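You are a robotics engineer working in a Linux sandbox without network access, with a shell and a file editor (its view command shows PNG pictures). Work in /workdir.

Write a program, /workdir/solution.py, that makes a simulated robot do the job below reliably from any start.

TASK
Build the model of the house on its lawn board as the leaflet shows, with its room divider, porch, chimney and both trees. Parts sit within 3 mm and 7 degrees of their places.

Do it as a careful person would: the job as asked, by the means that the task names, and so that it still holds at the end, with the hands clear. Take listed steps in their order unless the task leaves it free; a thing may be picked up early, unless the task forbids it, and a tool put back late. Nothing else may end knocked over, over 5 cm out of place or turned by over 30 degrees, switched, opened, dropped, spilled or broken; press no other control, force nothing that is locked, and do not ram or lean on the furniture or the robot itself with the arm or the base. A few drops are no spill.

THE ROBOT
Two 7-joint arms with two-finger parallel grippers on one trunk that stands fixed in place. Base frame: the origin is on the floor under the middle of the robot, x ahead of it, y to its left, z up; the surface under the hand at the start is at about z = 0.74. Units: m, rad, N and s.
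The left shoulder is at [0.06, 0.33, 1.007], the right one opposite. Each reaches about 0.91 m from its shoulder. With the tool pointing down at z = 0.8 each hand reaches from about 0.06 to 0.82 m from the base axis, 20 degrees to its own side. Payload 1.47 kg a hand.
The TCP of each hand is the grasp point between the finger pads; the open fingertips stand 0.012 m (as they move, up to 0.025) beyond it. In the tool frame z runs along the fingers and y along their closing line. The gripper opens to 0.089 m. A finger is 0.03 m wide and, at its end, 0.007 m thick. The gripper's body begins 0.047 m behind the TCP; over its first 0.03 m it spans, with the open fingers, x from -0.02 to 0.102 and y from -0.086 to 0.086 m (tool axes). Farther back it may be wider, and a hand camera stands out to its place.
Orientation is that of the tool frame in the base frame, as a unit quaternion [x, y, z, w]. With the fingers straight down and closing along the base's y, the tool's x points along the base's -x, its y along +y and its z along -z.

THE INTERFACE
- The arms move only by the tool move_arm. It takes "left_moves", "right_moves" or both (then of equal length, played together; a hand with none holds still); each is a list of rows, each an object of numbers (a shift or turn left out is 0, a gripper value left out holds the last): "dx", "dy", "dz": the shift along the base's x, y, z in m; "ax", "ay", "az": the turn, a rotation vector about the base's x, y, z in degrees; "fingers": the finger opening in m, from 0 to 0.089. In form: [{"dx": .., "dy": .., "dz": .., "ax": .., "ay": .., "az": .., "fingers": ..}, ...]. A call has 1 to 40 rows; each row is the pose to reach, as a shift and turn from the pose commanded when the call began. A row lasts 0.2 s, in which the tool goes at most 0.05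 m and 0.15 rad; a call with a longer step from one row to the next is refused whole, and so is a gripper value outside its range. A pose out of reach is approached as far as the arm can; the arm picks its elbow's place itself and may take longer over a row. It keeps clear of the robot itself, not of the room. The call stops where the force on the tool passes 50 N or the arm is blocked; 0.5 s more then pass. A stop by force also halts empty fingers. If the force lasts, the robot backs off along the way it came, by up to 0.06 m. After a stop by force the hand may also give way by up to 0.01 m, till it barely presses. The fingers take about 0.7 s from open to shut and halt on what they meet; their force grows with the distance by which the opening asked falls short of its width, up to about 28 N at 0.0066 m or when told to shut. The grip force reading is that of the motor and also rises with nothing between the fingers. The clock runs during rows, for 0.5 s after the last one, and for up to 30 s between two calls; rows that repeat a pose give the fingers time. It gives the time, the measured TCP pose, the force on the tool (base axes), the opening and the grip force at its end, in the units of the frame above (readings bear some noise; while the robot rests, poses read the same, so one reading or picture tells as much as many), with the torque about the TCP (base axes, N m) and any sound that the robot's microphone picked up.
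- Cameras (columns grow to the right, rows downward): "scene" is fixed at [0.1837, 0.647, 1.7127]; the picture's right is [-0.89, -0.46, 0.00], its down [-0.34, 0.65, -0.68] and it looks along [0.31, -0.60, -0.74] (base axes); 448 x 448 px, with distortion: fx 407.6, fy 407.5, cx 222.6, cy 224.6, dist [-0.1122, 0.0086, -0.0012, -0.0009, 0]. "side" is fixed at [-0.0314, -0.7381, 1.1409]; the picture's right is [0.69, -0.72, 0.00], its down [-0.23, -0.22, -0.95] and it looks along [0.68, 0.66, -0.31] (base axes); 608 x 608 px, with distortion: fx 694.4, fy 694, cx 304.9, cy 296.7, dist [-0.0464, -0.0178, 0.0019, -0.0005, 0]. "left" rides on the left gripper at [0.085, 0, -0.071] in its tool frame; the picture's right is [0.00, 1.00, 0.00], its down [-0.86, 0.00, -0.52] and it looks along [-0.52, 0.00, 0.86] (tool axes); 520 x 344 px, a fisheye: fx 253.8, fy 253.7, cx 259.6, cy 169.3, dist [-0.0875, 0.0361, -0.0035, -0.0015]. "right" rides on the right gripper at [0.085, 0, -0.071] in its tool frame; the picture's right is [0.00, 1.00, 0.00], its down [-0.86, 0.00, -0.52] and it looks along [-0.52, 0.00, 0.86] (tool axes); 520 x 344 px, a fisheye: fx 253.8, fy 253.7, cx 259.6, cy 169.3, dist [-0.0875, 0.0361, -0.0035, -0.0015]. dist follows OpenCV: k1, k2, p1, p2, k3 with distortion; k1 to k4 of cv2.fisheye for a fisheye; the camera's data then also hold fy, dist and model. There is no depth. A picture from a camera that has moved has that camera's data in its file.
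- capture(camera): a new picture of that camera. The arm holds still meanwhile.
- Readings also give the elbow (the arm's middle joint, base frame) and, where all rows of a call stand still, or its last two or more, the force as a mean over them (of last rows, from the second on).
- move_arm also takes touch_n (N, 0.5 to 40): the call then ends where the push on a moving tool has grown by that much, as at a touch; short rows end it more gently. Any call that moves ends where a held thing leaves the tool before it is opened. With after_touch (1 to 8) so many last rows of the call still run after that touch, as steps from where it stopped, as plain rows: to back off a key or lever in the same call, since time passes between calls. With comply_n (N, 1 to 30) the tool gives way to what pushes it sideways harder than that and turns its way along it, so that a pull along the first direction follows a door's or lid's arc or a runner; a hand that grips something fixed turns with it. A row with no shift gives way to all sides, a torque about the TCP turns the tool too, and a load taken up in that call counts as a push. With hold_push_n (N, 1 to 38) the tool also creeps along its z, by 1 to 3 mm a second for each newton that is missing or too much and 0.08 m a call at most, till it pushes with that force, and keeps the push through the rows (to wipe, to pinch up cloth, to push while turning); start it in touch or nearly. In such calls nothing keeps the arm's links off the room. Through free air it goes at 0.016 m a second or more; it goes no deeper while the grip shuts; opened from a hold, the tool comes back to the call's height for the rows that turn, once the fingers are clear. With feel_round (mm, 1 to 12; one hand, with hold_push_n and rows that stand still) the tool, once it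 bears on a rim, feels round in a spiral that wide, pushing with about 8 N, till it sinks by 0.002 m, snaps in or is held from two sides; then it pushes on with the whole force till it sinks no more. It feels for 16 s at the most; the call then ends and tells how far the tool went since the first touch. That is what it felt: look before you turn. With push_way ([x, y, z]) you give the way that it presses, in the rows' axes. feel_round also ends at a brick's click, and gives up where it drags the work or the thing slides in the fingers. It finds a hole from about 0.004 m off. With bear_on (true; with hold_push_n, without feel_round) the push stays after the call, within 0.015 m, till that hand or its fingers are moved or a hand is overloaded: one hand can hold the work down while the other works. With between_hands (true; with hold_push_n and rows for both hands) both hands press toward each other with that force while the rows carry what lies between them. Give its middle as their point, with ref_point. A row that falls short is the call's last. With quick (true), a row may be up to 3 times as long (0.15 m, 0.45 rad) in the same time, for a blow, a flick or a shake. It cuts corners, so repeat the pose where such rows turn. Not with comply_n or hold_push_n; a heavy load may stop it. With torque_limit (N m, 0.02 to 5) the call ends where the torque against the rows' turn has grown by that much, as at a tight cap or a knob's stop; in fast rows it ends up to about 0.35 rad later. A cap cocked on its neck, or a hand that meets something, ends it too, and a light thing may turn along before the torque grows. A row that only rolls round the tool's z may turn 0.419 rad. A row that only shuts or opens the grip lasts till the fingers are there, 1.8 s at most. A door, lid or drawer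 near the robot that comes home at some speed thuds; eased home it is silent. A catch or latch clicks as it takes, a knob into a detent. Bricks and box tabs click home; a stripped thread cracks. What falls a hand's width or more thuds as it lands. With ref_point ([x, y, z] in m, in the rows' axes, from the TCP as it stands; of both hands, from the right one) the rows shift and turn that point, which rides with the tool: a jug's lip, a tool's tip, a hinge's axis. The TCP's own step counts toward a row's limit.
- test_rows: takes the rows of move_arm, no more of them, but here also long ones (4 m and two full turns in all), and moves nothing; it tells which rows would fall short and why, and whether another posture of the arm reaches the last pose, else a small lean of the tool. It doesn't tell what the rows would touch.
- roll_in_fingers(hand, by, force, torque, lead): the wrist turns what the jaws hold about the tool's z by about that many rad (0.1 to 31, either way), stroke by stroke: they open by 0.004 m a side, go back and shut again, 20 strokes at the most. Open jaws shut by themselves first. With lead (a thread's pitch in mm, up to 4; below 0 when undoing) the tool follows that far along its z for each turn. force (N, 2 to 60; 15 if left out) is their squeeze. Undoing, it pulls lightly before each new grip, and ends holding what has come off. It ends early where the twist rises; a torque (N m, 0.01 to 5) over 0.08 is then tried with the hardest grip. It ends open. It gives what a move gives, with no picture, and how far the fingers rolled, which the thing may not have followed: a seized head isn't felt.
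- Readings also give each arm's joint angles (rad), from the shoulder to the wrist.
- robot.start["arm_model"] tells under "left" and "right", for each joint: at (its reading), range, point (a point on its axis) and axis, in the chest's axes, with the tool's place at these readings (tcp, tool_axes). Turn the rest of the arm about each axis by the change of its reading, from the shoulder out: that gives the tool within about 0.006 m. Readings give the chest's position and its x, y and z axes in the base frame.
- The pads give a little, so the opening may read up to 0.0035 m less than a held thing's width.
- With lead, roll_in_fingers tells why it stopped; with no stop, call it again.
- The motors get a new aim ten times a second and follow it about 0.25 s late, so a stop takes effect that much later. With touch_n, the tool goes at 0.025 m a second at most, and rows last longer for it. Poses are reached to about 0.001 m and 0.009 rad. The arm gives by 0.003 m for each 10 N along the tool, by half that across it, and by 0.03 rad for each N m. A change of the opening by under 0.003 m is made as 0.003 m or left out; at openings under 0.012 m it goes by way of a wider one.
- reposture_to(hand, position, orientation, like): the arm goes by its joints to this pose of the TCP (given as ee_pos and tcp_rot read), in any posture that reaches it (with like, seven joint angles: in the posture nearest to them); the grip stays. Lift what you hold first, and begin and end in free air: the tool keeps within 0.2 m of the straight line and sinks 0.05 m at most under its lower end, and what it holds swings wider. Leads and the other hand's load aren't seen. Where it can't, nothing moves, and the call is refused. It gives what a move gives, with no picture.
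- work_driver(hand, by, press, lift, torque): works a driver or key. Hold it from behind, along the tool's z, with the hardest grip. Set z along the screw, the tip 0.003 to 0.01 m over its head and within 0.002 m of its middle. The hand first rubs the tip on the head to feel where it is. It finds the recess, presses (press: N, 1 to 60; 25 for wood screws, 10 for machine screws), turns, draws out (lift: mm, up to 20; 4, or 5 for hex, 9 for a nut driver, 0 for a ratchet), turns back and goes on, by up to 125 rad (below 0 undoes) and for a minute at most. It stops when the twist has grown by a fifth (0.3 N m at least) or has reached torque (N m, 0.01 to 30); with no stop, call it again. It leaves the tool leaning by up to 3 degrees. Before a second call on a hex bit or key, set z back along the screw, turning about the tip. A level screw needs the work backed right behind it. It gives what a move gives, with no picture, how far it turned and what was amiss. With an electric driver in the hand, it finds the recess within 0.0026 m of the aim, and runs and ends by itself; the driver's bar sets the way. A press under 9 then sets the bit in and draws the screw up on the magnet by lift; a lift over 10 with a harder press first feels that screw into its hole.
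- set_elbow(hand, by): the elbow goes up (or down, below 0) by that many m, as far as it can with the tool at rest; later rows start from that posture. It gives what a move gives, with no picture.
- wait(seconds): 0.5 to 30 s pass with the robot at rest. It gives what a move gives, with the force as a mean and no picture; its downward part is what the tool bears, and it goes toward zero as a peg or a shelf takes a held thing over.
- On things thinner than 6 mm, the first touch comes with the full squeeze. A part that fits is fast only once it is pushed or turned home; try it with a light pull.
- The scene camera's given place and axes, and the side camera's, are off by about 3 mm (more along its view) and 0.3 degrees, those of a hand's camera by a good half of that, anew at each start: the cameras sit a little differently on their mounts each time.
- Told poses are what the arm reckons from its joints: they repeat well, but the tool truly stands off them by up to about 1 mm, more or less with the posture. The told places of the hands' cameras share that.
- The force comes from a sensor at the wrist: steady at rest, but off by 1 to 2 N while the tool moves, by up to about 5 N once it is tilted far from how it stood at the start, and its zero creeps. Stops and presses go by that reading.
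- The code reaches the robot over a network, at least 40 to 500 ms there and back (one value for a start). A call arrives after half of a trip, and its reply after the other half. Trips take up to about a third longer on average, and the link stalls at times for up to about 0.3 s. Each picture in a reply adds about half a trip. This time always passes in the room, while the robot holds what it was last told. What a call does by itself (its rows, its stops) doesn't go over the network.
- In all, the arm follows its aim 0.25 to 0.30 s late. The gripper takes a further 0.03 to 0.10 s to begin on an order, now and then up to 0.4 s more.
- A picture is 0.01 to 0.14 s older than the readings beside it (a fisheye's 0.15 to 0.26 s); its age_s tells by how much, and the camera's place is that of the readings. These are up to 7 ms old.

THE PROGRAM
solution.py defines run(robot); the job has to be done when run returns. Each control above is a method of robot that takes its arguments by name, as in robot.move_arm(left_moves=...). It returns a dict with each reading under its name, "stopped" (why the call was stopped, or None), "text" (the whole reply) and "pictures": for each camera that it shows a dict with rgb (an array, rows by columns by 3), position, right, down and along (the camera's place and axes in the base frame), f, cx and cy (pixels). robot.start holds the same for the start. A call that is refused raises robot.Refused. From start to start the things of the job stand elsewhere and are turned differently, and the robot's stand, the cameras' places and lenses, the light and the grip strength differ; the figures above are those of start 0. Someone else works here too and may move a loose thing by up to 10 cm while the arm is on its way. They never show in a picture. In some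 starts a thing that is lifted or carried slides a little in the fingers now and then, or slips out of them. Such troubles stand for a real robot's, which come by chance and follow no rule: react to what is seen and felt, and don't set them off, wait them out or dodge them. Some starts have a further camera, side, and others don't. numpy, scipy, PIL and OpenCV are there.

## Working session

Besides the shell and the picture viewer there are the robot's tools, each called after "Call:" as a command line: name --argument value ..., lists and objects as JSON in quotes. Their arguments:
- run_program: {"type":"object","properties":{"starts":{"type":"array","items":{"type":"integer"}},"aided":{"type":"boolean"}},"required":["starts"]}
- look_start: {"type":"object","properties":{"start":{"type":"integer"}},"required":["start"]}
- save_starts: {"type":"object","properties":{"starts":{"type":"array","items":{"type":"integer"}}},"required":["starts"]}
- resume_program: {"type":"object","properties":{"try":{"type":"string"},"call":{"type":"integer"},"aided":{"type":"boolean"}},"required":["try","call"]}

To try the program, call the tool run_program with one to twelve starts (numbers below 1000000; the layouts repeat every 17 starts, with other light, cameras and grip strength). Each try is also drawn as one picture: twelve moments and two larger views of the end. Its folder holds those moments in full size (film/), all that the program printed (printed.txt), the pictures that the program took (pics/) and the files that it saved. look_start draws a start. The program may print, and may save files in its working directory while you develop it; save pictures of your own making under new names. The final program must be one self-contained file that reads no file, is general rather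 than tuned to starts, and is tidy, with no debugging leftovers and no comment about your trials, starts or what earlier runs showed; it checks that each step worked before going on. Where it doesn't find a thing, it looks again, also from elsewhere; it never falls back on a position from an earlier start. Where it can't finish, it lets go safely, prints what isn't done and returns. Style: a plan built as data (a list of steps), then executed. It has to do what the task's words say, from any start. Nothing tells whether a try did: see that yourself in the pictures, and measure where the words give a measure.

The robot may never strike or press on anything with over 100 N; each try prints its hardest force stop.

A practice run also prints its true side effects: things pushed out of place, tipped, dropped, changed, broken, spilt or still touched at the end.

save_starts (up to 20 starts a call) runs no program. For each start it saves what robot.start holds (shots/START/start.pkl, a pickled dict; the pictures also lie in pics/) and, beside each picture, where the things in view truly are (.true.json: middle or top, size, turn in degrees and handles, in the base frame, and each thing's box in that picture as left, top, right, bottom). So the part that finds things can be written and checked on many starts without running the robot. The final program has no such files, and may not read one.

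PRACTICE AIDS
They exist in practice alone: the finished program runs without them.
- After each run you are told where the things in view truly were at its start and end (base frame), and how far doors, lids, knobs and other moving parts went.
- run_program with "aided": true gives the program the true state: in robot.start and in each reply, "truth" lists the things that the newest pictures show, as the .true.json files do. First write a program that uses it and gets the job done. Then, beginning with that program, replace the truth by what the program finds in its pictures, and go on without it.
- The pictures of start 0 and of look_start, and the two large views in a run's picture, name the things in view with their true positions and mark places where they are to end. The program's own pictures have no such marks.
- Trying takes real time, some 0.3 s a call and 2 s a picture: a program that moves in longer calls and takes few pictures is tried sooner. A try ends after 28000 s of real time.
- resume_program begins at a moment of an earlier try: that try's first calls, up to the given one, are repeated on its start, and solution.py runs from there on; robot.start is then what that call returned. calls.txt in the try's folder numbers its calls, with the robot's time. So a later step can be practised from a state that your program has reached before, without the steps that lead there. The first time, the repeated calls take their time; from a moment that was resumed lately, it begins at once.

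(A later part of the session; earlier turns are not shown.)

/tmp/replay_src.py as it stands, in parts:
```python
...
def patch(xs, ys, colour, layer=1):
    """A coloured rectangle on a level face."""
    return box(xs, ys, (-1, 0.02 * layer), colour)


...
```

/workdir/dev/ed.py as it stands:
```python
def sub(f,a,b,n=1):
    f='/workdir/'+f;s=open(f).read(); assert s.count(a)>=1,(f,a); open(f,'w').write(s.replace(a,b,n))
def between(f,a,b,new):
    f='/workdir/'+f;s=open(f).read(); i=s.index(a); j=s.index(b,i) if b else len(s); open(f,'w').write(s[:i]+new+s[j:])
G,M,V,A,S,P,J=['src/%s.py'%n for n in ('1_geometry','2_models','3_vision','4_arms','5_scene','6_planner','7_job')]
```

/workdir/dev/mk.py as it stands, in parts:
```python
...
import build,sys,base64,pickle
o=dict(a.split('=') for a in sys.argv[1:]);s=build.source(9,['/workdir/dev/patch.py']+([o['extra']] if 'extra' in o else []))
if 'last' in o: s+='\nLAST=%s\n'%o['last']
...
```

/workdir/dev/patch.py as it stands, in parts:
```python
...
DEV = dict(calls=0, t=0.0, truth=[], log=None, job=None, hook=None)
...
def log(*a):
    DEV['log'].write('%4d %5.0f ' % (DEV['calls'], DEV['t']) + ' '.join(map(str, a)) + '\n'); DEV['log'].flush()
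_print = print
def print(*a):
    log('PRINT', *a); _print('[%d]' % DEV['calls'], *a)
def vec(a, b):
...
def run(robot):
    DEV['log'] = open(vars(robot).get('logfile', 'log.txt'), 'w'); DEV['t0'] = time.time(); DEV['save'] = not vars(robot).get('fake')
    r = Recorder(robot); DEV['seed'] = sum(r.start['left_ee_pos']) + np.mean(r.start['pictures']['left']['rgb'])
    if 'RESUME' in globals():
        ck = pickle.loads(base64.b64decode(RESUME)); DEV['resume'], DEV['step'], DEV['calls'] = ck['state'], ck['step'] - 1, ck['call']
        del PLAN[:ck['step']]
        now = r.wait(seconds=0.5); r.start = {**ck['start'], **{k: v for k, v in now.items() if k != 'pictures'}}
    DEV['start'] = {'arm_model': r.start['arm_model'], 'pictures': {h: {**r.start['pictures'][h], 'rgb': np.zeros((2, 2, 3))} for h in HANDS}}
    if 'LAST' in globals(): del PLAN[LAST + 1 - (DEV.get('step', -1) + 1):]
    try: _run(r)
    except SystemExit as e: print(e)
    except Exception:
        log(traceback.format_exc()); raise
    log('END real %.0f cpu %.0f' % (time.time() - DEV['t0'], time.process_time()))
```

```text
truly, at the start (base frame, m): room divider middle [0.694, 0.403, 0.784], turned -124.0 degrees; doorway wall middle [0.731, 0.379, 0.788], turned -124.0 degrees; window wall middle [0.767, 0.354, 0.788], turned -124.0 degrees; gable wall middle [0.803, 0.329, 0.806], turned -124.0 degrees; gable wall middle [0.84, 0.304, 0.806], turned -124.0 degrees; model door middle [0.524, -0.155, 0.777], turned -91.0 degrees; porch column middle [0.522, -0.211, 0.782], turned -91.0 degrees; porch column middle [0.521, -0.266, 0.782], turned -91.0 degrees; model fir middle [0.553, -0.375, 0.755], turned -23.0 degrees; model maple middle [0.53, 0.062, 0.772], turned 138.0 degrees; model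 chimney middle [0.577, -0.268, 0.818], turned -91.0 degrees; porch canopy middle [0.522, -0.064, 0.745], turned 111.0 degrees; model roof middle [0.728, -0.295, 0.771], turned -116.0 degrees; small parts holder middle [0.55, -0.211, 0.749], turned -91.0 degrees; lawn board middle [0.68, 0.05, 0.75], turned -90.0 degrees
truly, at the end (base frame, m): room divider middle [0.695, 0.086, 0.786], turned -180.0 degrees; doorway wall middle [0.644, 0.051, 0.79], turned -90.0 degrees; window wall middle [0.746, 0.051, 0.79], turned 90.0 degrees; gable wall middle [0.695, -0.03, 0.808], turned -180.0 degrees; gable wall middle [0.696, 0.132, 0.808], turned -180.0 degrees; model door middle [0.645, 0.051, 0.779], turned -90.0 degrees; porch column middle [0.616, 0.079, 0.784], turned -79.0 degrees; porch column middle [0.617, 0.023, 0.784], turned -60.0 degrees; model fir middle [0.615, 0.173, 0.795], turned 83.0 degrees; model maple middle [0.616, -0.072, 0.784], turned 123.0 degrees; model chimney middle [0.723, 0.001, 0.82], turned -90.0 degrees; porch canopy middle [0.617, 0.05, 0.813], turned 90.0 degrees; model roof middle [0.696, 0.051, 0.847], turned -90.0 degrees
[558] The window wall has left its place.
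[558] window wall: there is no way to take it to its place
[558] pull on the board: there is no way to take it to its place
[558] pull on the board: there is no way to take it to its place
[558] pull on the board: there is no way to take it to its place
[558] pull on the board: there is no way to take it to its place
[558] pull on the board: there is no way to take it to its place
[558] pull on the board: there is no way to take it to its place
[558] window wall: the pull on the board could not be done
[558] pull on the board: there is no way to take it to its place
[558] pull on the board: there is no way to take it to its place
[558] pull on the board: there is no way to take it to its place
[558] pull on the board: there is no way to take it to its place
[558] pull on the board: there is no way to take it to its place
[558] pull on the board: there is no way to take it to its place
[558] window wall: the pull on the board could not be done
[558] pull on the board: there is no way to take it to its place
[558] pull on the board: there is no way to take it to its place
[558] pull on the board: there is no way to take it to its place
[558] pull on the board: there is no way to take it to its place
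[558] pull on the board: there is no way to take it to its place
[558] pull on the board: there is no way to take it to its place
[558] window wall: the pull on the board could not be done
[558] pull on the board: there is no way to take it to its place
[558] pull on the board: there is no way to take it to its place
[558] pull on the board: there is no way to take it to its place
[558] pull on the board: there is no way to take it to its place
[558] pull on the board: there is no way to take it to its place
[558] pull on the board: there is no way to take it to its place
[558] window wall: the pull on the board could not be done
[558] pull on the board: there is no way to take it to its place
[558] pull on the board: there is no way to take it to its place
[558] pull on the board: there is no way to take it to its place
[558] pull on the board: there is no way to take it to its place
[558] pull on the board: there is no way to take it to its place
[558] pull on the board: there is no way to take it to its place
[558] window wall: the pull on the board could not be done
[558] Stopped, because the window wall could not be done.
[558] Not done: inspect

start 6: the program ran to its end; ended at 925 s after 640 calls; force stops 0; side effects: none; picture: runs/013_start6/film.png
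truly, at the start (base frame, m): room divider middle [0.485, 0.236, 0.784], turned -91.0 degrees; doorway wall middle [0.529, 0.235, 0.788], turned -91.0 degrees; window wall middle [0.573, 0.234, 0.788], turned -91.0 degrees; gable wall middle [0.617, 0.233, 0.806], turned -91.0 degrees; gable wall middle [0.661, 0.232, 0.806], turned -91.0 degrees; model door middle [0.454, -0.279, 0.777], turned -91.0 degrees; porch column middle [0.453, -0.335, 0.782], turned -91.0 degrees; porch column middle [0.451, -0.391, 0.782], turned -91.0 degrees; model fir middle [0.428, -0.043, 0.755], turned -114.0 degrees; model maple middle [0.548, -0.488, 0.772], turned -69.0 degrees; model chimney middle [0.507, -0.392, 0.818], turned -91.0 degrees; porch canopy middle [0.472, 0.035, 0.745], turned 23.0 degrees; model roof middle [0.676, -0.332, 0.771], turned -166.0 degrees; small parts holder middle [0.481, -0.335, 0.749], turned -91.0 degrees; lawn board middle [0.63, -0.05, 0.75], turned -90.0 degrees; wall holder middle [0.573, 0.234, 0.749], turned -91.0 degrees
truly, at the end (base frame, m): room divider middle [0.655, -0.015, 0.786], turned 180.0 degrees; doorway wall middle [0.604, -0.05, 0.79], turned -90.0 degrees; window wall middle [0.706, -0.05, 0.79], turned -90.0 degrees; gable wall middle [0.655, -0.131, 0.808], turned 180.0 degrees; gable wall middle [0.655, 0.031, 0.808], turned 180.0 degrees; model door middle [0.604, -0.05, 0.779], turned -90.0 degrees; porch column middle [0.576, -0.022, 0.784], turned -91.0 degrees; porch column middle [0.576, -0.078, 0.784], turned -45.0 degrees; model fir middle [0.575, 0.072, 0.795], turned -4.0 degrees; model maple middle [0.575, -0.172, 0.784], turned -40.0 degrees; model chimney middle [0.683, -0.1, 0.82], turned -90.0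 degrees; porch canopy middle [0.576, -0.049, 0.813], turned 90.0 degrees; model roof middle [0.655, -0.05, 0.847], turned -90.0 degrees; small parts holder middle [0.481, -0.335, 0.749], turned -91.0 degrees
[384] canopy: it has moved
[640] The house is built.

start 7: the program crashed; ended at 567 s after 421 calls; force stops 0; side effects: none; picture: runs/013_start7/film.png
truly, at the start (base frame, m): room divider middle [0.582, 0.362, 0.784], turned -104.0 degrees; doorway wall middle [0.624, 0.351, 0.788], turned -104.0 degrees; window wall middle [0.667, 0.34, 0.788], turned -104.0 degrees; gable wall middle [0.709, 0.329, 0.806], turned -104.0 degrees; gable wall middle [0.752, 0.318, 0.806], turned -104.0 degrees; model door middle [0.481, -0.174, 0.777], turned -91.0 degrees; porch column middle [0.48, -0.23, 0.782], turned -91.0 degrees; porch column middle [0.479, -0.286, 0.782], turned -91.0 degrees; model fir middle [0.474, -0.351, 0.758], turned -169.0 degrees; model maple middle [0.781, -0.104, 0.772], turned -101.0 degrees; model chimney middle [0.535, -0.287, 0.818], turned -91.0 degrees; porch canopy middle [0.472, 0.071, 0.745], turned 103.0 degrees; model roof middle [0.676, -0.307, 0.771], turned -70.0 degrees; small parts holder middle [0.508, -0.231, 0.749], turned -91.0 degrees; lawn board middle [0.63, 0.05, 0.75], turned -90.0 degrees
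truly, at the end (base frame, m): room divider middle [0.656, 0.085, 0.786], turned -180.0 degrees; doorway wall middle [0.604, 0.05, 0.79], turned -90.0 degrees; window wall middle [0.707, 0.05, 0.79], turned -90.0 degrees; gable wall middle [0.655, -0.031, 0.808], turned -180.0 degrees; gable wall middle [0.656, 0.131, 0.808], turned -180.0 degrees; model door middle [0.604, 0.05, 0.779], turned -90.0 degrees; porch column middle [0.577, 0.078, 0.784], turned -90.0 degrees; porch column middle [0.577, 0.022, 0.784], turned -61.0 degrees; model fir middle [0.474, -0.351, 0.758], turned -169.0 degrees; model maple middle [0.781, -0.104, 0.772], turned -101.0 degrees; model chimney middle [0.534, -0.128, 0.75], turned 9.0 degrees; porch canopy middle [0.577, 0.05, 0.813], turned -90.0 degrees; model roof middle [0.656, 0.05, 0.847], turned -90.0 degrees; lawn board middle [0.63, 0.05, 0.75], turned -90.0 degrees; small parts holder middle [0.508, -0.231, 0.749], turned -91.0 degrees; leaflet middle [0.947, -0.18, 0.873], turned -98.0 degrees
[421] chimney: the right hand was stopped: stopped in row 10 (right hand): the held thing left the tool; the commanded pose is now the measured one
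Traceback (most recent call last):
  File "solution.py", line 2033, in run
    try: _run(r)
         ~~~~^^^
  File "solution.py", line 1869, in run
    getattr(job, action)(*arguments)
    ~~~~~~~~~~~~~~~~~~~~^^^^^^^^^^^^
  File "solution.py", line 1920, in <lambda>
    old = getattr(cls, name); setattr(cls, name, lambda *a, **k: f(old, *a, **k))
                                                                 ~^^^^^^^^^^^^^^
  File "solution.py", line 2019, in _
    try: old(j, name, seat)
         ~~~^^^^^^^^^^^^^^^
  File "solution.py", line 1920, in <lambda>
    old = getattr(cls, name); setattr(cls, name, lambda *a, **k: f(old, *a, **k))
                                                                 ~^^^^^^^^^^^^^^
  File "solution.py", line 2004, in _
    try: return old(j, *a)
                ~~~^^^^^^^
  File "solution.py", line 1741, in build
    self.persist(name, attempt, remedy)
    ~~~~~~~~~~~~^^^^^^^^^^^^^^^^^^^^^^^
  File "solution.py", line 1630, in persist
    remedy()
    ~~~~~~^^
  File "solution.py", line 1737, in remedy
    if self.planner.effort(part, self.board.frame @ seat.place) > 2:
       ~~~~~~~~~~~~~~~~~~~^^^^^^^^^^^^^^^^^^^^^^^^^^^^^^^^^^^^^
  File "solution.py", line 1183, in effort
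    return np.min(self.options(part, pinch, [frame])[2].min(axis=(0, 2)) + pinch.grasps[1])
                  ~~~~~~~~~~~~^^^^^^^^^^^^^^^^^^^^^^
  File "solution.py", line 1177, in options
    farthest = max(apply(thing.frame, thing.shape.hull)[:, 0].max() for thing in (board, part)) + 0.055
               ~~~^^^^^^^^^^^^^^^^^^^^^^^^^^^^^^^^^^^^^^^^^^^^^^^^^^^^^^^^^^^^^^^^^^^^^^^^^^^^^
  File "solution.py", line 1177, in <genexpr>
    farthest = max(apply(thing.frame, thing.shape.hull)[:, 0].max() for thing in (board, part)) + 0.055
                   ~~~~~^^^^^^^^^^^^^^^^^^^^^^^^^^^^^^^
  File "solution.py", line 56, in apply
    return points @ frame[:3, :3].T + frame[:3, 3]
                    ~~~~~^^^^^^^^
TypeError: 'NoneType' object is not subscriptable

start 11: the program ran to its end; ended at 866 s after 639 calls; force stops 0; side effects: none; picture: runs/013_start11/film.png
truly, at the start (base frame, m): room divider middle [0.407, 0.376, 0.784], turned -90.0 degrees; doorway wall middle [0.451, 0.377, 0.788], turned -90.0 degrees; window wall middle [0.495, 0.377, 0.788], turned -90.0 degrees; gable wall middle [0.539, 0.377, 0.806], turned -90.0 degrees; gable wall middle [0.583, 0.377, 0.806], turned -90.0 degrees; model door middle [0.385, -0.148, 0.777], turned -95.0 degrees; porch column middle [0.381, -0.204, 0.782], turned -95.0 degrees; porch column middle [0.376, -0.26, 0.782], turned -95.0 degrees; model fir middle [0.368, 0.062, 0.755], turned 90.0 degrees; model maple middle [0.411, -0.361, 0.772], turned 59.0 degrees; model chimney middle [0.432, -0.264, 0.818], turned -95.0 degrees; porch canopy middle [0.358, -0.031, 0.745], turned -84.0 degrees; model roof middle [0.565, -0.231, 0.771], turned -101.0 degrees; lawn board middle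 [0.53, 0.05, 0.75], turned -90.0 degrees; wall holder middle [0.495, 0.377, 0.749], turned -90.0 degrees; small parts holder middle [0.408, -0.206, 0.749], turned -95.0 degrees
truly, at the end (base frame, m): room divider middle [0.556, 0.085, 0.786], turned 180.0 degrees; doorway wall middle [0.504, 0.05, 0.79], turned -90.0 degrees; window wall middle [0.606, 0.05, 0.79], turned -90.0 degrees; gable wall middle [0.555, -0.031, 0.808], turned 180.0 degrees; gable wall middle [0.555, 0.131, 0.808], turned 180.0 degrees; model door middle [0.504, 0.05, 0.779], turned -90.0 degrees; porch column middle [0.476, 0.078, 0.784], turned -90.0 degrees; porch column middle [0.476, 0.022, 0.784], turned -60.0 degrees; model fir middle [0.475, 0.172, 0.795], turned 67.0 degrees; model maple middle [0.475, -0.072, 0.784], turned 91.0 degrees; model chimney middle [0.583, 0.0, 0.82], turned -90.0 degrees; porch canopy middle [0.477, 0.05, 0.813], turned -90.0 degrees; model roof middle [0.555, 0.05, 0.847], turned -90.0 degrees; wall holder middle [0.495, 0.377, 0.749], turned -90.0 degrees; small parts holder middle [0.408, -0.205, 0.749], turned -95.0 degrees
[539] maple: it does not sit well
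[639] The house is built.

start 13: the program crashed; ended at 485 s after 302 calls; force stops 0; side effects: none; picture: runs/013_start13/film.png
truly, at the start (base frame, m): room divider middle [0.556, 0.161, 0.784], turned -91.0 degrees; doorway wall middle [0.6, 0.161, 0.788], turned -91.0 degrees; window wall middle [0.644, 0.16, 0.788], turned -91.0 degrees; gable wall middle [0.688, 0.159, 0.806], turned -91.0 degrees; gable wall middle [0.732, 0.159, 0.806], turned -91.0 degrees; model door middle [0.493, -0.325, 0.777], turned -91.0 degrees; porch column middle [0.491, -0.381, 0.782], turned -91.0 degrees; porch column middle [0.49, -0.437, 0.782], turned -91.0 degrees; model fir middle [0.445, -0.252, 0.755], turned -97.0 degrees; model maple middle [0.498, -0.512, 0.772], turned 128.0 degrees; model chimney middle [0.546, -0.438, 0.818], turned -91.0 degrees; porch canopy middle [0.46, -0.017, 0.745], turned -99.0 degrees; model roof middle [0.678, -0.427, 0.771], turned -88.0 degrees; small parts holder middle [0.519, -0.382, 0.749], turned -91.0 degrees; lawn board middle [0.63, -0.1, 0.75], turned -90.0 degrees; wall holder middle [0.644, 0.16, 0.749], turned -91.0 degrees
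truly, at the end (base frame, m): room divider middle [0.655, -0.065, 0.786], turned 180.0 degrees; doorway wall middle [0.604, -0.1, 0.79], turned -90.0 degrees; window wall middle [0.706, -0.1, 0.79], turned -90.0 degrees; gable wall middle [0.655, -0.181, 0.808], turned 0.0 degrees; gable wall middle [0.655, -0.019, 0.808], turned 0.0 degrees; model door middle [0.604, -0.1, 0.779], turned -90.0 degrees; porch column middle [0.576, -0.072, 0.784], turned -90.0 degrees; porch column middle [0.522, -0.243, 0.745], turned -165.0 degrees; model fir middle [0.445, -0.252, 0.755], turned -97.0 degrees; model maple middle [0.498, -0.512, 0.772], turned 128.0 degrees; model chimney middle [0.546, -0.438, 0.818], turned -91.0 degrees; porch canopy middle [0.46, -0.017, 0.745], turned -99.0 degrees; model roof middle [0.678, -0.427, 0.771], turned -88.0 degrees; lawn board middle [0.63, -0.1, 0.75], turned -90.0 degrees; small parts holder middle [0.519, -0.382, 0.749], turned -91.0 degrees; wall holder middle [0.644, 0.16, 0.749], turned -91.0 degrees
[300] column: the right hand was stopped: stopped in row 9 (right hand): the held thing left the tool; the commanded pose is now the measured one
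Traceback (most recent call last):
  File "solution.py", line 2033, in run
    try: _run(r)
         ~~~~^^^
  File "solution.py", line 1869, in run
    getattr(job, action)(*arguments)
    ~~~~~~~~~~~~~~~~~~~~^^^^^^^^^^^^
  File "solution.py", line 1920, in <lambda>
    old = getattr(cls, name); setattr(cls, name, lambda *a, **k: f(old, *a, **k))
                                                                 ~^^^^^^^^^^^^^^
  File "solution.py", line 2019, in _
    try: old(j, name, seat)
         ~~~^^^^^^^^^^^^^^^
  File "solution.py", line 1920, in <lambda>
    old = getattr(cls, name); setattr(cls, name, lambda *a, **k: f(old, *a, **k))
                                                                 ~^^^^^^^^^^^^^^
  File "solution.py", line 2004, in _
    try: return old(j, *a)
                ~~~^^^^^^^
  File "solution.py", line 1741, in build
    self.persist(name, attempt, remedy)
    ~~~~~~~~~~~~^^^^^^^^^^^^^^^^^^^^^^^
  File "solution.py", line 1630, in persist
    remedy()
    ~~~~~~^^
  File "solution.py", line 1737, in remedy
    if self.planner.effort(part, self.board.frame @ seat.place) > 2:
       ~~~~~~~~~~~~~~~~~~~^^^^^^^^^^^^^^^^^^^^^^^^^^^^^^^^^^^^^
  File "solution.py", line 1183, in effort
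    return np.min(self.options(part, pinch, [frame])[2].min(axis=(0, 2)) + pinch.grasps[1])
                  ~~~~~~~~~~~~^^^^^^^^^^^^^^^^^^^^^^
  File "solution.py", line 1177, in options
    farthest = max(apply(thing.frame, thing.shape.hull)[:, 0].max() for thing in (board, part)) + 0.055
               ~~~^^^^^^^^^^^^^^^^^^^^^^^^^^^^^^^^^^^^^^^^^^^^^^^^^^^^^^^^^^^^^^^^^^^^^^^^^^^^^
  File "solution.py", line 1177, in <genexpr>
    farthest = max(apply(thing.frame, thing.shape.hull)[:, 0].max() for thing in (board, part)) + 0.055
                   ~~~~~^^^^^^^^^^^^^^^^^^^^^^^^^^^^^^^
  File "solution.py", line 56, in apply
    return points @ frame[:3, :3].T + frame[:3, 3]
                    ~~~~~^^^^^^^^
TypeError: 'NoneType' object is not subscriptable

start 14: the program ran to its end; ended at 1504 s after 878 calls; force stops 0; side effects: model chimney is still touched; picture: runs/013_start14/film.png
truly, at the start (base frame, m): room divider middle [0.593, 0.361, 0.784], turned -91.0 degrees; doorway wall middle [0.637, 0.36, 0.788], turned -91.0 degrees; window wall middle [0.681, 0.359, 0.788], turned -91.0 degrees; gable wall middle [0.725, 0.359, 0.806], turned -91.0 degrees; gable wall middle [0.769, 0.358, 0.806], turned -91.0 degrees; model door middle [0.561, -0.157, 0.777], turned -84.0 degrees; porch column middle [0.567, -0.213, 0.782], turned -84.0 degrees; porch column middle [0.572, -0.269, 0.782], turned -84.0 degrees; model fir middle [0.555, -0.351, 0.755], turned -86.0 degrees; model maple middle [0.622, -0.208, 0.782], turned -84.0 degrees; model chimney middle [0.628, -0.263, 0.818], turned -84.0 degrees; porch canopy middle [0.552, 0.033, 0.745], turned -49.0 degrees; model roof middle [0.779, -0.299, 0.771], turned -101.0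 degrees; small parts holder middle [0.595, -0.21, 0.749], turned -84.0 degrees; lawn board middle [0.73, 0.05, 0.75], turned -90.0 degrees; wall holder middle [0.681, 0.359, 0.749], turned -91.0 degrees
truly, at the end (base frame, m): room divider middle [0.684, 0.086, 0.786], turned -180.0 degrees; doorway wall middle [0.633, 0.051, 0.79], turned -90.0 degrees; window wall middle [0.735, 0.051, 0.79], turned -90.0 degrees; gable wall middle [0.684, -0.03, 0.808], turned -180.0 degrees; gable wall middle [0.683, 0.133, 0.808], turned -180.0 degrees; model door middle [0.633, 0.051, 0.779], turned -90.0 degrees; porch column middle [0.605, 0.079, 0.784], turned -90.0 degrees; porch column middle [0.606, 0.023, 0.784], turned -44.0 degrees; model fir middle [0.555, -0.353, 0.755], turned -86.0 degrees; model maple middle [0.623, -0.207, 0.782], turned -84.0 degrees; model chimney middle [0.714, 0.004, 0.929], turned -90.0 degrees; porch canopy middle [0.606, 0.051, 0.813], turned -90.0 degrees; model roof middle [0.684, 0.052, 0.847], turned 90.0 degrees; lawn board middle [0.659, 0.051, 0.75], turned -90.0 degrees; wall holder middle [0.68, 0.358, 0.749], turned -92.0 degrees; small parts holder middle [0.595, -0.21, 0.749], turned -84.0 degrees
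[664] chimney: something is in its way
[738] chimney: something is in its way
[800] chimney: something is in its way
[823] chimney: it had to be put down
[879] dev time cap

start 15: the program ran to its end; ended at 1021 s after 600 calls; force stops 0; side effects: none; picture: runs/013_start15/film.png
truly, at the start (base frame, m): room divider middle [0.602, 0.258, 0.784], turned -69.0 degrees; doorway wall middle [0.643, 0.274, 0.788], turned -69.0 degrees; window wall middle [0.684, 0.29, 0.788], turned -69.0 degrees; gable wall middle [0.725, 0.305, 0.806], turned -69.0 degrees; gable wall middle [0.767, 0.321, 0.806], turned -69.0 degrees; model door middle [0.599, -0.267, 0.777], turned -95.0 degrees; porch column middle [0.594, -0.323, 0.782], turned -95.0 degrees; porch column middle [0.589, -0.379, 0.782], turned -95.0 degrees; model fir middle [0.57, 0.044, 0.755], turned -15.0 degrees; model maple middle [0.535, -0.077, 0.772], turned -176.0 degrees; model chimney middle [0.644, -0.384, 0.818], turned -95.0 degrees; porch canopy middle [0.569, -0.069, 0.745], turned -78.0 degrees; model roof middle [0.763, -0.301, 0.771], turned -91.0 degrees; small parts holder middle [0.622, -0.325, 0.749], turned -95.0 degrees; wall holder middle [0.684, 0.29, 0.749], turned -69.0 degrees; lawn board middle [0.73, 0.0, 0.75], turned -90.0 degrees
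truly, at the end (base frame, m): room divider middle [0.75, 0.031, 0.786], turned -1.0 degrees; doorway wall middle [0.698, -0.002, 0.79], turned -91.0 degrees; window wall middle [0.8, -0.005, 0.79], turned -91.0 degrees; gable wall middle [0.747, -0.084, 0.808], turned -1.0 degrees; gable wall middle [0.751, 0.077, 0.808], turned -1.0 degrees; model door middle [0.699, -0.002, 0.779], turned -91.0 degrees; porch column middle [0.671, 0.027, 0.784], turned -92.0 degrees; porch column middle [0.67, -0.03, 0.784], turned -47.0 degrees; model fir middle [0.673, 0.12, 0.795], turned 25.0 degrees; model maple middle [0.667, -0.123, 0.784], turned 174.0 degrees; model chimney middle [0.776, -0.054, 0.82], turned -91.0 degrees; porch canopy middle [0.671, -0.002, 0.813], turned -91.0 degrees; model roof middle [0.749, -0.003, 0.847], turned -91.0 degrees
[598] The window wall has left its place.
[598] window wall: there is no way to take it to its place
[598] pull on the board: there is no way to take it to its place
[598] pull on the board: there is no way to take it to its place
[598] pull on the board: there is no way to take it to its place
[598] pull on the board: there is no way to take it to its place
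[598] pull on the board: there is no way to take it to its place
[598] pull on the board: there is no way to take it to its place
[598] window wall: the pull on the board could not be done
[598] pull on the board: there is no way to take it to its place
[598] pull on the board: there is no way to take it to its place
[598] pull on the board: there is no way to take it to its place
[598] pull on the board: there is no way to take it to its place
[598] pull on the board: there is no way to take it to its place
[598] pull on the board: there is no way to take it to its place
[598] window wall: the pull on the board could not be done
[598] pull on the board: there is no way to take it to its place
[598] pull on the board: there is no way to take it to its place
[598] pull on the board: there is no way to take it to its place
[598] pull on the board: there is no way to take it to its place
[598] pull on the board: there is no way to take it to its place
[598] pull on the board: there is no way to take it to its place
[598] window wall: the pull on the board could not be done
[598] pull on the board: there is no way to take it to its place
[598] pull on the board: there is no way to take it to its place
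[598] pull on the board: there is no way to take it to its place
[598] pull on the board: there is no way to take it to its place
[598] pull on the board: there is no way to take it to its place
[598] pull on the board: there is no way to take it to its place
[598] window wall: the pull on the board could not be done
[598] pull on the board: there is no way to take it to its place
[598] pull on the board: there is no way to take it to its place
[598] pull on the board: there is no way to take it to its place
[598] pull on the board: there is no way to take it to its place
[598] pull on the board: there is no way to take it to its place
[598] pull on the board: there is no way to take it to its place
[598] window wall: the pull on the board could not be done
[598] Stopped, because the window wall could not be done.
[598] Not done: inspect

start 16: the program ran to its end; ended at 805 s after 603 calls; force stops 0; side effects: none; picture: runs/013_start16/film.png
truly, at the start (base frame, m): room divider middle [0.456, 0.285, 0.784], turned -80.0 degrees; doorway wall middle [0.5, 0.292, 0.788], turned -80.0 degrees; window wall middle [0.543, 0.3, 0.788], turned -80.0 degrees; gable wall middle [0.586, 0.308, 0.806], turned -80.0 degrees; gable wall middle [0.63, 0.315, 0.806], turned -80.0 degrees; model door middle [0.382, -0.206, 0.777], turned -80.0 degrees; porch column middle [0.392, -0.262, 0.782], turned -80.0 degrees; porch column middle [0.401, -0.317, 0.782], turned -80.0 degrees; model fir middle [0.394, -0.381, 0.755], turned 117.0 degrees; model maple middle [0.391, -0.132, 0.772], turned 103.0 degrees; model chimney middle [0.456, -0.307, 0.818], turned -80.0 degrees; porch canopy middle [0.358, 0.039, 0.745], turned -127.0 degrees; model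 roof middle [0.585, -0.367, 0.771], turned -102.0 degrees; wall holder middle [0.543, 0.3, 0.749], turned -80.0 degrees; small parts holder middle [0.419, -0.257, 0.749], turned -80.0 degrees; lawn board middle [0.53, 0.0, 0.75], turned -90.0 degrees
truly, at the end (base frame, m): room divider middle [0.555, 0.035, 0.786], turned -180.0 degrees; doorway wall middle [0.504, 0.0, 0.79], turned -90.0 degrees; window wall middle [0.606, 0.0, 0.79], turned -90.0 degrees; gable wall middle [0.555, -0.081, 0.808], turned -180.0 degrees; gable wall middle [0.555, 0.081, 0.808], turned 180.0 degrees; model door middle [0.504, 0.0, 0.779], turned -90.0 degrees; porch column middle [0.476, 0.028, 0.784], turned -91.0 degrees; porch column middle [0.476, -0.028, 0.784], turned -45.0 degrees; model fir middle [0.475, 0.122, 0.795], turned 52.0 degrees; model maple middle [0.475, -0.122, 0.784], turned 105.0 degrees; model chimney middle [0.583, -0.05, 0.82], turned -90.0 degrees; porch canopy middle [0.476, -0.001, 0.813], turned -90.0 degrees; model roof middle [0.555, 0.0, 0.847], turned -90.0 degrees; small parts holder middle [0.419, -0.257, 0.749], turned -80.0 degrees; wall holder middle [0.543, 0.3, 0.749], turned -80.0 degrees
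[396] column: it does not go home
[603] The house is built.

start 26: the program crashed; ended at 186 s after 117 calls; force stops 0; side effects: none; picture: runs/013_start26/film.png
truly, at the start (base frame, m): room divider middle [0.673, 0.219, 0.784], turned -86.0 degrees; doorway wall middle [0.717, 0.222, 0.788], turned -86.0 degrees; window wall middle [0.761, 0.225, 0.788], turned -86.0 degrees; gable wall middle [0.805, 0.229, 0.806], turned -86.0 degrees; gable wall middle [0.849, 0.232, 0.806], turned -86.0 degrees; model door middle [0.509, -0.249, 0.777], turned -89.0 degrees; porch column middle [0.51, -0.305, 0.782], turned -89.0 degrees; porch column middle [0.511, -0.361, 0.782], turned -89.0 degrees; model fir middle [0.505, -0.153, 0.765], turned -171.0 degrees; model maple middle [0.52, -0.451, 0.772], turned 141.0 degrees; model chimney middle [0.567, -0.36, 0.818], turned -89.0 degrees; porch canopy middle [0.514, -0.14, 0.745], turned -110.0 degrees; model roof middle [0.701, -0.357, 0.771], turned 88.0 degrees; small parts holder middle [0.538, -0.304, 0.749], turned -89.0 degrees; lawn board middle [0.68, -0.05, 0.75], turned -90.0 degrees
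truly, at the end (base frame, m): room divider middle [0.705, -0.015, 0.786], turned -180.0 degrees; doorway wall middle [0.621, 0.215, 0.788], turned -86.0 degrees; window wall middle [0.665, 0.218, 0.788], turned -86.0 degrees; gable wall middle [0.709, 0.221, 0.806], turned -86.0 degrees; gable wall middle [0.753, 0.224, 0.806], turned -86.0 degrees; model door middle [0.654, -0.05, 0.779], turned -90.0 degrees; porch column middle [0.51, -0.305, 0.782], turned -89.0 degrees; porch column middle [0.511, -0.361, 0.782], turned -89.0 degrees; model fir middle [0.505, -0.153, 0.765], turned -171.0 degrees; model maple middle [0.52, -0.451, 0.772], turned 141.0 degrees; model chimney middle [0.567, -0.36, 0.818], turned -89.0 degrees; porch canopy middle [0.514, -0.14, 0.745], turned -110.0 degrees; model roof middle [0.701, -0.357, 0.771], turned 88.0 degrees; wall holder middle [0.665, 0.218, 0.749], turned -86.0 degrees; lawn board middle [0.68, -0.05, 0.75], turned -90.0 degrees; small parts holder middle [0.538, -0.304, 0.749], turned -89.0 degrees
[115] doorway wall: the left hand was stopped: stopped in row 4 (left hand): the held thing left the tool; the commanded pose is now the measured one
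Traceback (most recent call last):
  File "solution.py", line 2033, in run
    try: _run(r)
         ~~~~^^^
  File "solution.py", line 1869, in run
    getattr(job, action)(*arguments)
    ~~~~~~~~~~~~~~~~~~~~^^^^^^^^^^^^
  File "solution.py", line 1920, in <lambda>
    old = getattr(cls, name); setattr(cls, name, lambda *a, **k: f(old, *a, **k))
                                                                 ~^^^^^^^^^^^^^^
  File "solution.py", line 2019, in _
    try: old(j, name, seat)
         ~~~^^^^^^^^^^^^^^^
  File "solution.py", line 1920, in <lambda>
    old = getattr(cls, name); setattr(cls, name, lambda *a, **k: f(old, *a, **k))
                                                                 ~^^^^^^^^^^^^^^
  File "solution.py", line 2004, in _
    try: return old(j, *a)
                ~~~^^^^^^^
  File "solution.py", line 1741, in build
    self.persist(name, attempt, remedy)
    ~~~~~~~~~~~~^^^^^^^^^^^^^^^^^^^^^^^
  File "solution.py", line 1630, in persist
    remedy()
    ~~~~~~^^
  File "solution.py", line 1737, in remedy
    if self.planner.effort(part, self.board.frame @ seat.place) > 2:
       ~~~~~~~~~~~~~~~~~~~^^^^^^^^^^^^^^^^^^^^^^^^^^^^^^^^^^^^^
  File "solution.py", line 1183, in effort
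    return np.min(self.options(part, pinch, [frame])[2].min(axis=(0, 2)) + pinch.grasps[1])
                  ~~~~~~~~~~~~^^^^^^^^^^^^^^^^^^^^^^
  File "solution.py", line 1177, in options
    farthest = max(apply(thing.frame, thing.shape.hull)[:, 0].max() for thing in (board, part)) + 0.055
               ~~~^^^^^^^^^^^^^^^^^^^^^^^^^^^^^^^^^^^^^^^^^^^^^^^^^^^^^^^^^^^^^^^^^^^^^^^^^^^^^
  File "solution.py", line 1177, in <genexpr>
    farthest = max(apply(thing.frame, thing.shape.hull)[:, 0].max() for thing in (board, part)) + 0.055
                   ~~~~~^^^^^^^^^^^^^^^^^^^^^^^^^^^^^^^
  File "solution.py", line 56, in apply
    return points @ frame[:3, :3].T + frame[:3, 3]
                    ~~~~~^^^^^^^^
TypeError: 'NoneType' object is not subscriptable
```

```bash
cd /workdir/dev; python3 - <<'E'
from ed import *
sub('dev/patch.py',"""    log('PRINT', *a); _print('[%d]' % DEV['calls'], *a)""","""    log('PRINT', *a); text = ' '.join(map(str, a)).split('; the commanded')[0][:110]
    if text not in DEV.setdefault('said', []): DEV['said'].append(text); _print('[%d]' % DEV['calls'], text)""")
sub('dev/patch.py',"        log(traceback.format_exc()); raise","        log(traceback.format_exc()); print('CRASH', traceback.format_exc().strip().split('\\n')[-1])")
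E
cd ../runs; grep -E "sight|inhand|TAKE|touch|as much" 013_start1/log.txt | awk '$1>=600 && $1<=660' | cut -c1-150 | grep -v text | head -30; grep -E "  move" 013_start1/log.txt | awk '$1>=615 && $1<=640' | cut -c1-170
```

```text
 605   948   inhand maple true [-0.2 -0.   1.1] est [-0.9 -0.  -0. ] [-0.2  0.1  0.1] tilt 0 0
 605   948  sight 0.60 maple on board [121.9 -54.1   4.4] lean [-0.1 -0.1] yaw 15.1 true[-0.2 -0.6  1.1] t0
 613   960   inhand maple true [-0.9  0.   0.9] est [-0.9 -0.  -0.1] [-0.2  0.1  0.1] tilt 2 0
 613   960  sight 0.61 maple on board [120.5 -54.1  -5.6] lean [-0.2  0.2] yaw 15.1 true[-0.1 -0.   1. ] t2
 617   964   inhand maple true [-0.7 -0.2  1.5] est [-0.9  0.  -0.1] [-0.6  0.3  0.1] tilt 0 0
 617   964  sight 0.61 maple on board [119.3 -54.5   6.1] lean [-0.2 -0.2] yaw 15.0 true[ 0.2 -0.3  1.6] t0
 624   975   inhand maple true [-0.5 -0.2  1. ] est [-0.9  0.  -0.1] [-0.6  0.3  0.1] tilt 0 1
 624   975  sight 0.57 maple on board [121.6 -54.3  -5.5] lean [ 0.2 -0.6] yaw 15.0 true[ 0.2 -0.5  1.1] t0
 628   980   inhand maple true [-0.9 -0.1  1.1] est [-0.8  0.  -0.2] [-0.8  0.4  0.2] tilt 0 1
 628   980  sight 0.53 maple on board [120.  -56.1   6.9] lean [ 0.3 -0.6] yaw 14.9 true[ 0.1 -0.   1.2] t0
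 634   990   inhand maple true [-0.7 -0.3  1.2] est [-0.8  0.  -0.2] [-0.8  0.4  0.2] tilt 1 1
 634   990  sight 0.63 maple on board [121.5 -53.5  -5.4] lean [-0. -0.] yaw 14.9 true[ 0.3 -0.3  1.4] t1
 638   994   inhand maple true [-0.1 -0.5  1.3] est [-0.9  0.1 -0.1] [-1.   0.6  0.2] tilt 1 1
 638   994  sight 0.58 maple on board [120.9 -53.6   5.7] lean [ 0.2 -0.2] yaw 14.9 true[ 0.4 -1.   1.3] t1
 643  1003   inhand maple true [-0.8  0.   0.8] est [-0.9  0.1 -0.1] [-1.   0.6  0.2] tilt 1 1
 643  1003  sight 0.62 maple on board [120.7 -53.9  -5.6] lean [ 0.2 -0.2] yaw 14.9 true[ 0.  -0.2  0.8] t1
 647  1007   inhand maple true [-0.7 -0.2  1. ] est [-0.9  0.1 -0.1] [-0.9  0.5  0.3] tilt 1 1
 647  1007  sight 0.64 maple on board [118.7 -55.1   5.8] lean [ 0.5 -0. ] yaw 14.8 true[ 0.2 -0.3  1.1] t1
 654  1018   inhand maple true [-0.8 -0.6  1.1] est [-0.9  0.1 -0.1] [-0.9  0.5  0.3] tilt 1 1
 654  1018  sight 0.57 maple on board [121.5 -53.2  -5.4] lean [ 0.2 -0.2] yaw 14.8 true[ 0.6 -0.3  1.2] t1
 658  1023   inhand maple true [-0.5 -0.5  1. ] est [-1. -0.  0.] [-0.7  0.6  0.3] tilt 0 1
 658  1023  sight 0.56 maple on board [120.6 -54.    5.4] lean [ 0.2 -0.1] yaw 14.8 true[ 0.3 -0.6  0.9] t0
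 615   964   move r by [ 0.   0.  11.6] err [-0.4  0.3  0.5 -0.2  0.2  0.1] F [-1.0, -0.1, 0.0] w36.9 
 618   968   move r by [-0.3 -2.9 -2.1] err [ 0.4  0.3  0.5  0.5 -0.3  0.1] F [-0.7, 0.0, -0.2] w36.9 
 619   969   move r by [-0.7 -0.8 -0.5] err [ 0.5 -0.7  0.6  0.   0.   0. ] F [-0.5, 0.0, -0.1] w36.9 
 620   970   move r by [-0.5  0.7 -0.6] err [-0.   0.2 -0.6  0.   0.   0. ] F [-0.7, -0.2, -0.4] w36.9 
 621   973   move r by [  0.    0.  -17.4] err [ 0.4 -0.3  9.  -0.3 -0.  -0.1] F [-0.1, 0.3, 1.4] w36.9 7
 622   975   move r by [ 0.  0. -6.] err [ 0.   0.3  5.9  0.  -0.3 -0. ] F [-1.9, -1.6, 9.3] w36.9 12
 626   980   move r by [ 0.   0.  11.5] err [-1.4  0.6  0.9 -0.1  0.5  0.1] F [-1.0, -0.1, -0.2] w36.9 
 629   984   move r by [ 1.7 -2.7 -2.9] err [ 0.1 -1.4  1.3 -0.2  0.2 -0. ] F [-0.7, -0.2, -0.2] w36.9 
 630   985   move r by [ 0.1  1.5 -1.3] err [ 0.1 -0.2 -0.5  0.   0.   0. ] F [-0.7, -0.6, 0.1] w36.9 
 631   988   move r by [  0.    0.  -17.4] err [0.6 0.8 9.1 0.  0.  0. ] F [-0.6, 0.3, 0.6] w36.9 7
 632   990   move r by [ 0.   0.  -6.1] err [ 0.   0.1  6.   0.1 -0.2 -0. ] F [-2.8, -1.3, 8.6] w36.9 12
 636   994   move r by [ 0.   0.  11.4] err [ 0.  -0.2 -0.2 -0.2  0.3  0. ] F [-0.6, -0.2, -0.4] w36.9 
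 639   998   move r by [-1.2  0.1 -1.7] err [ 0.  -0.1  0.5  0.  -0.1 -0. ] F [-0.5, 0.1, -0.3] w36.9 
 640  1001   move r by [  0.    0.  -18.5] err [ 0.5 -0.8  8.7  0.   0.   0. ] F [-0.9, -0.6, 0.6] w36.9 7
```

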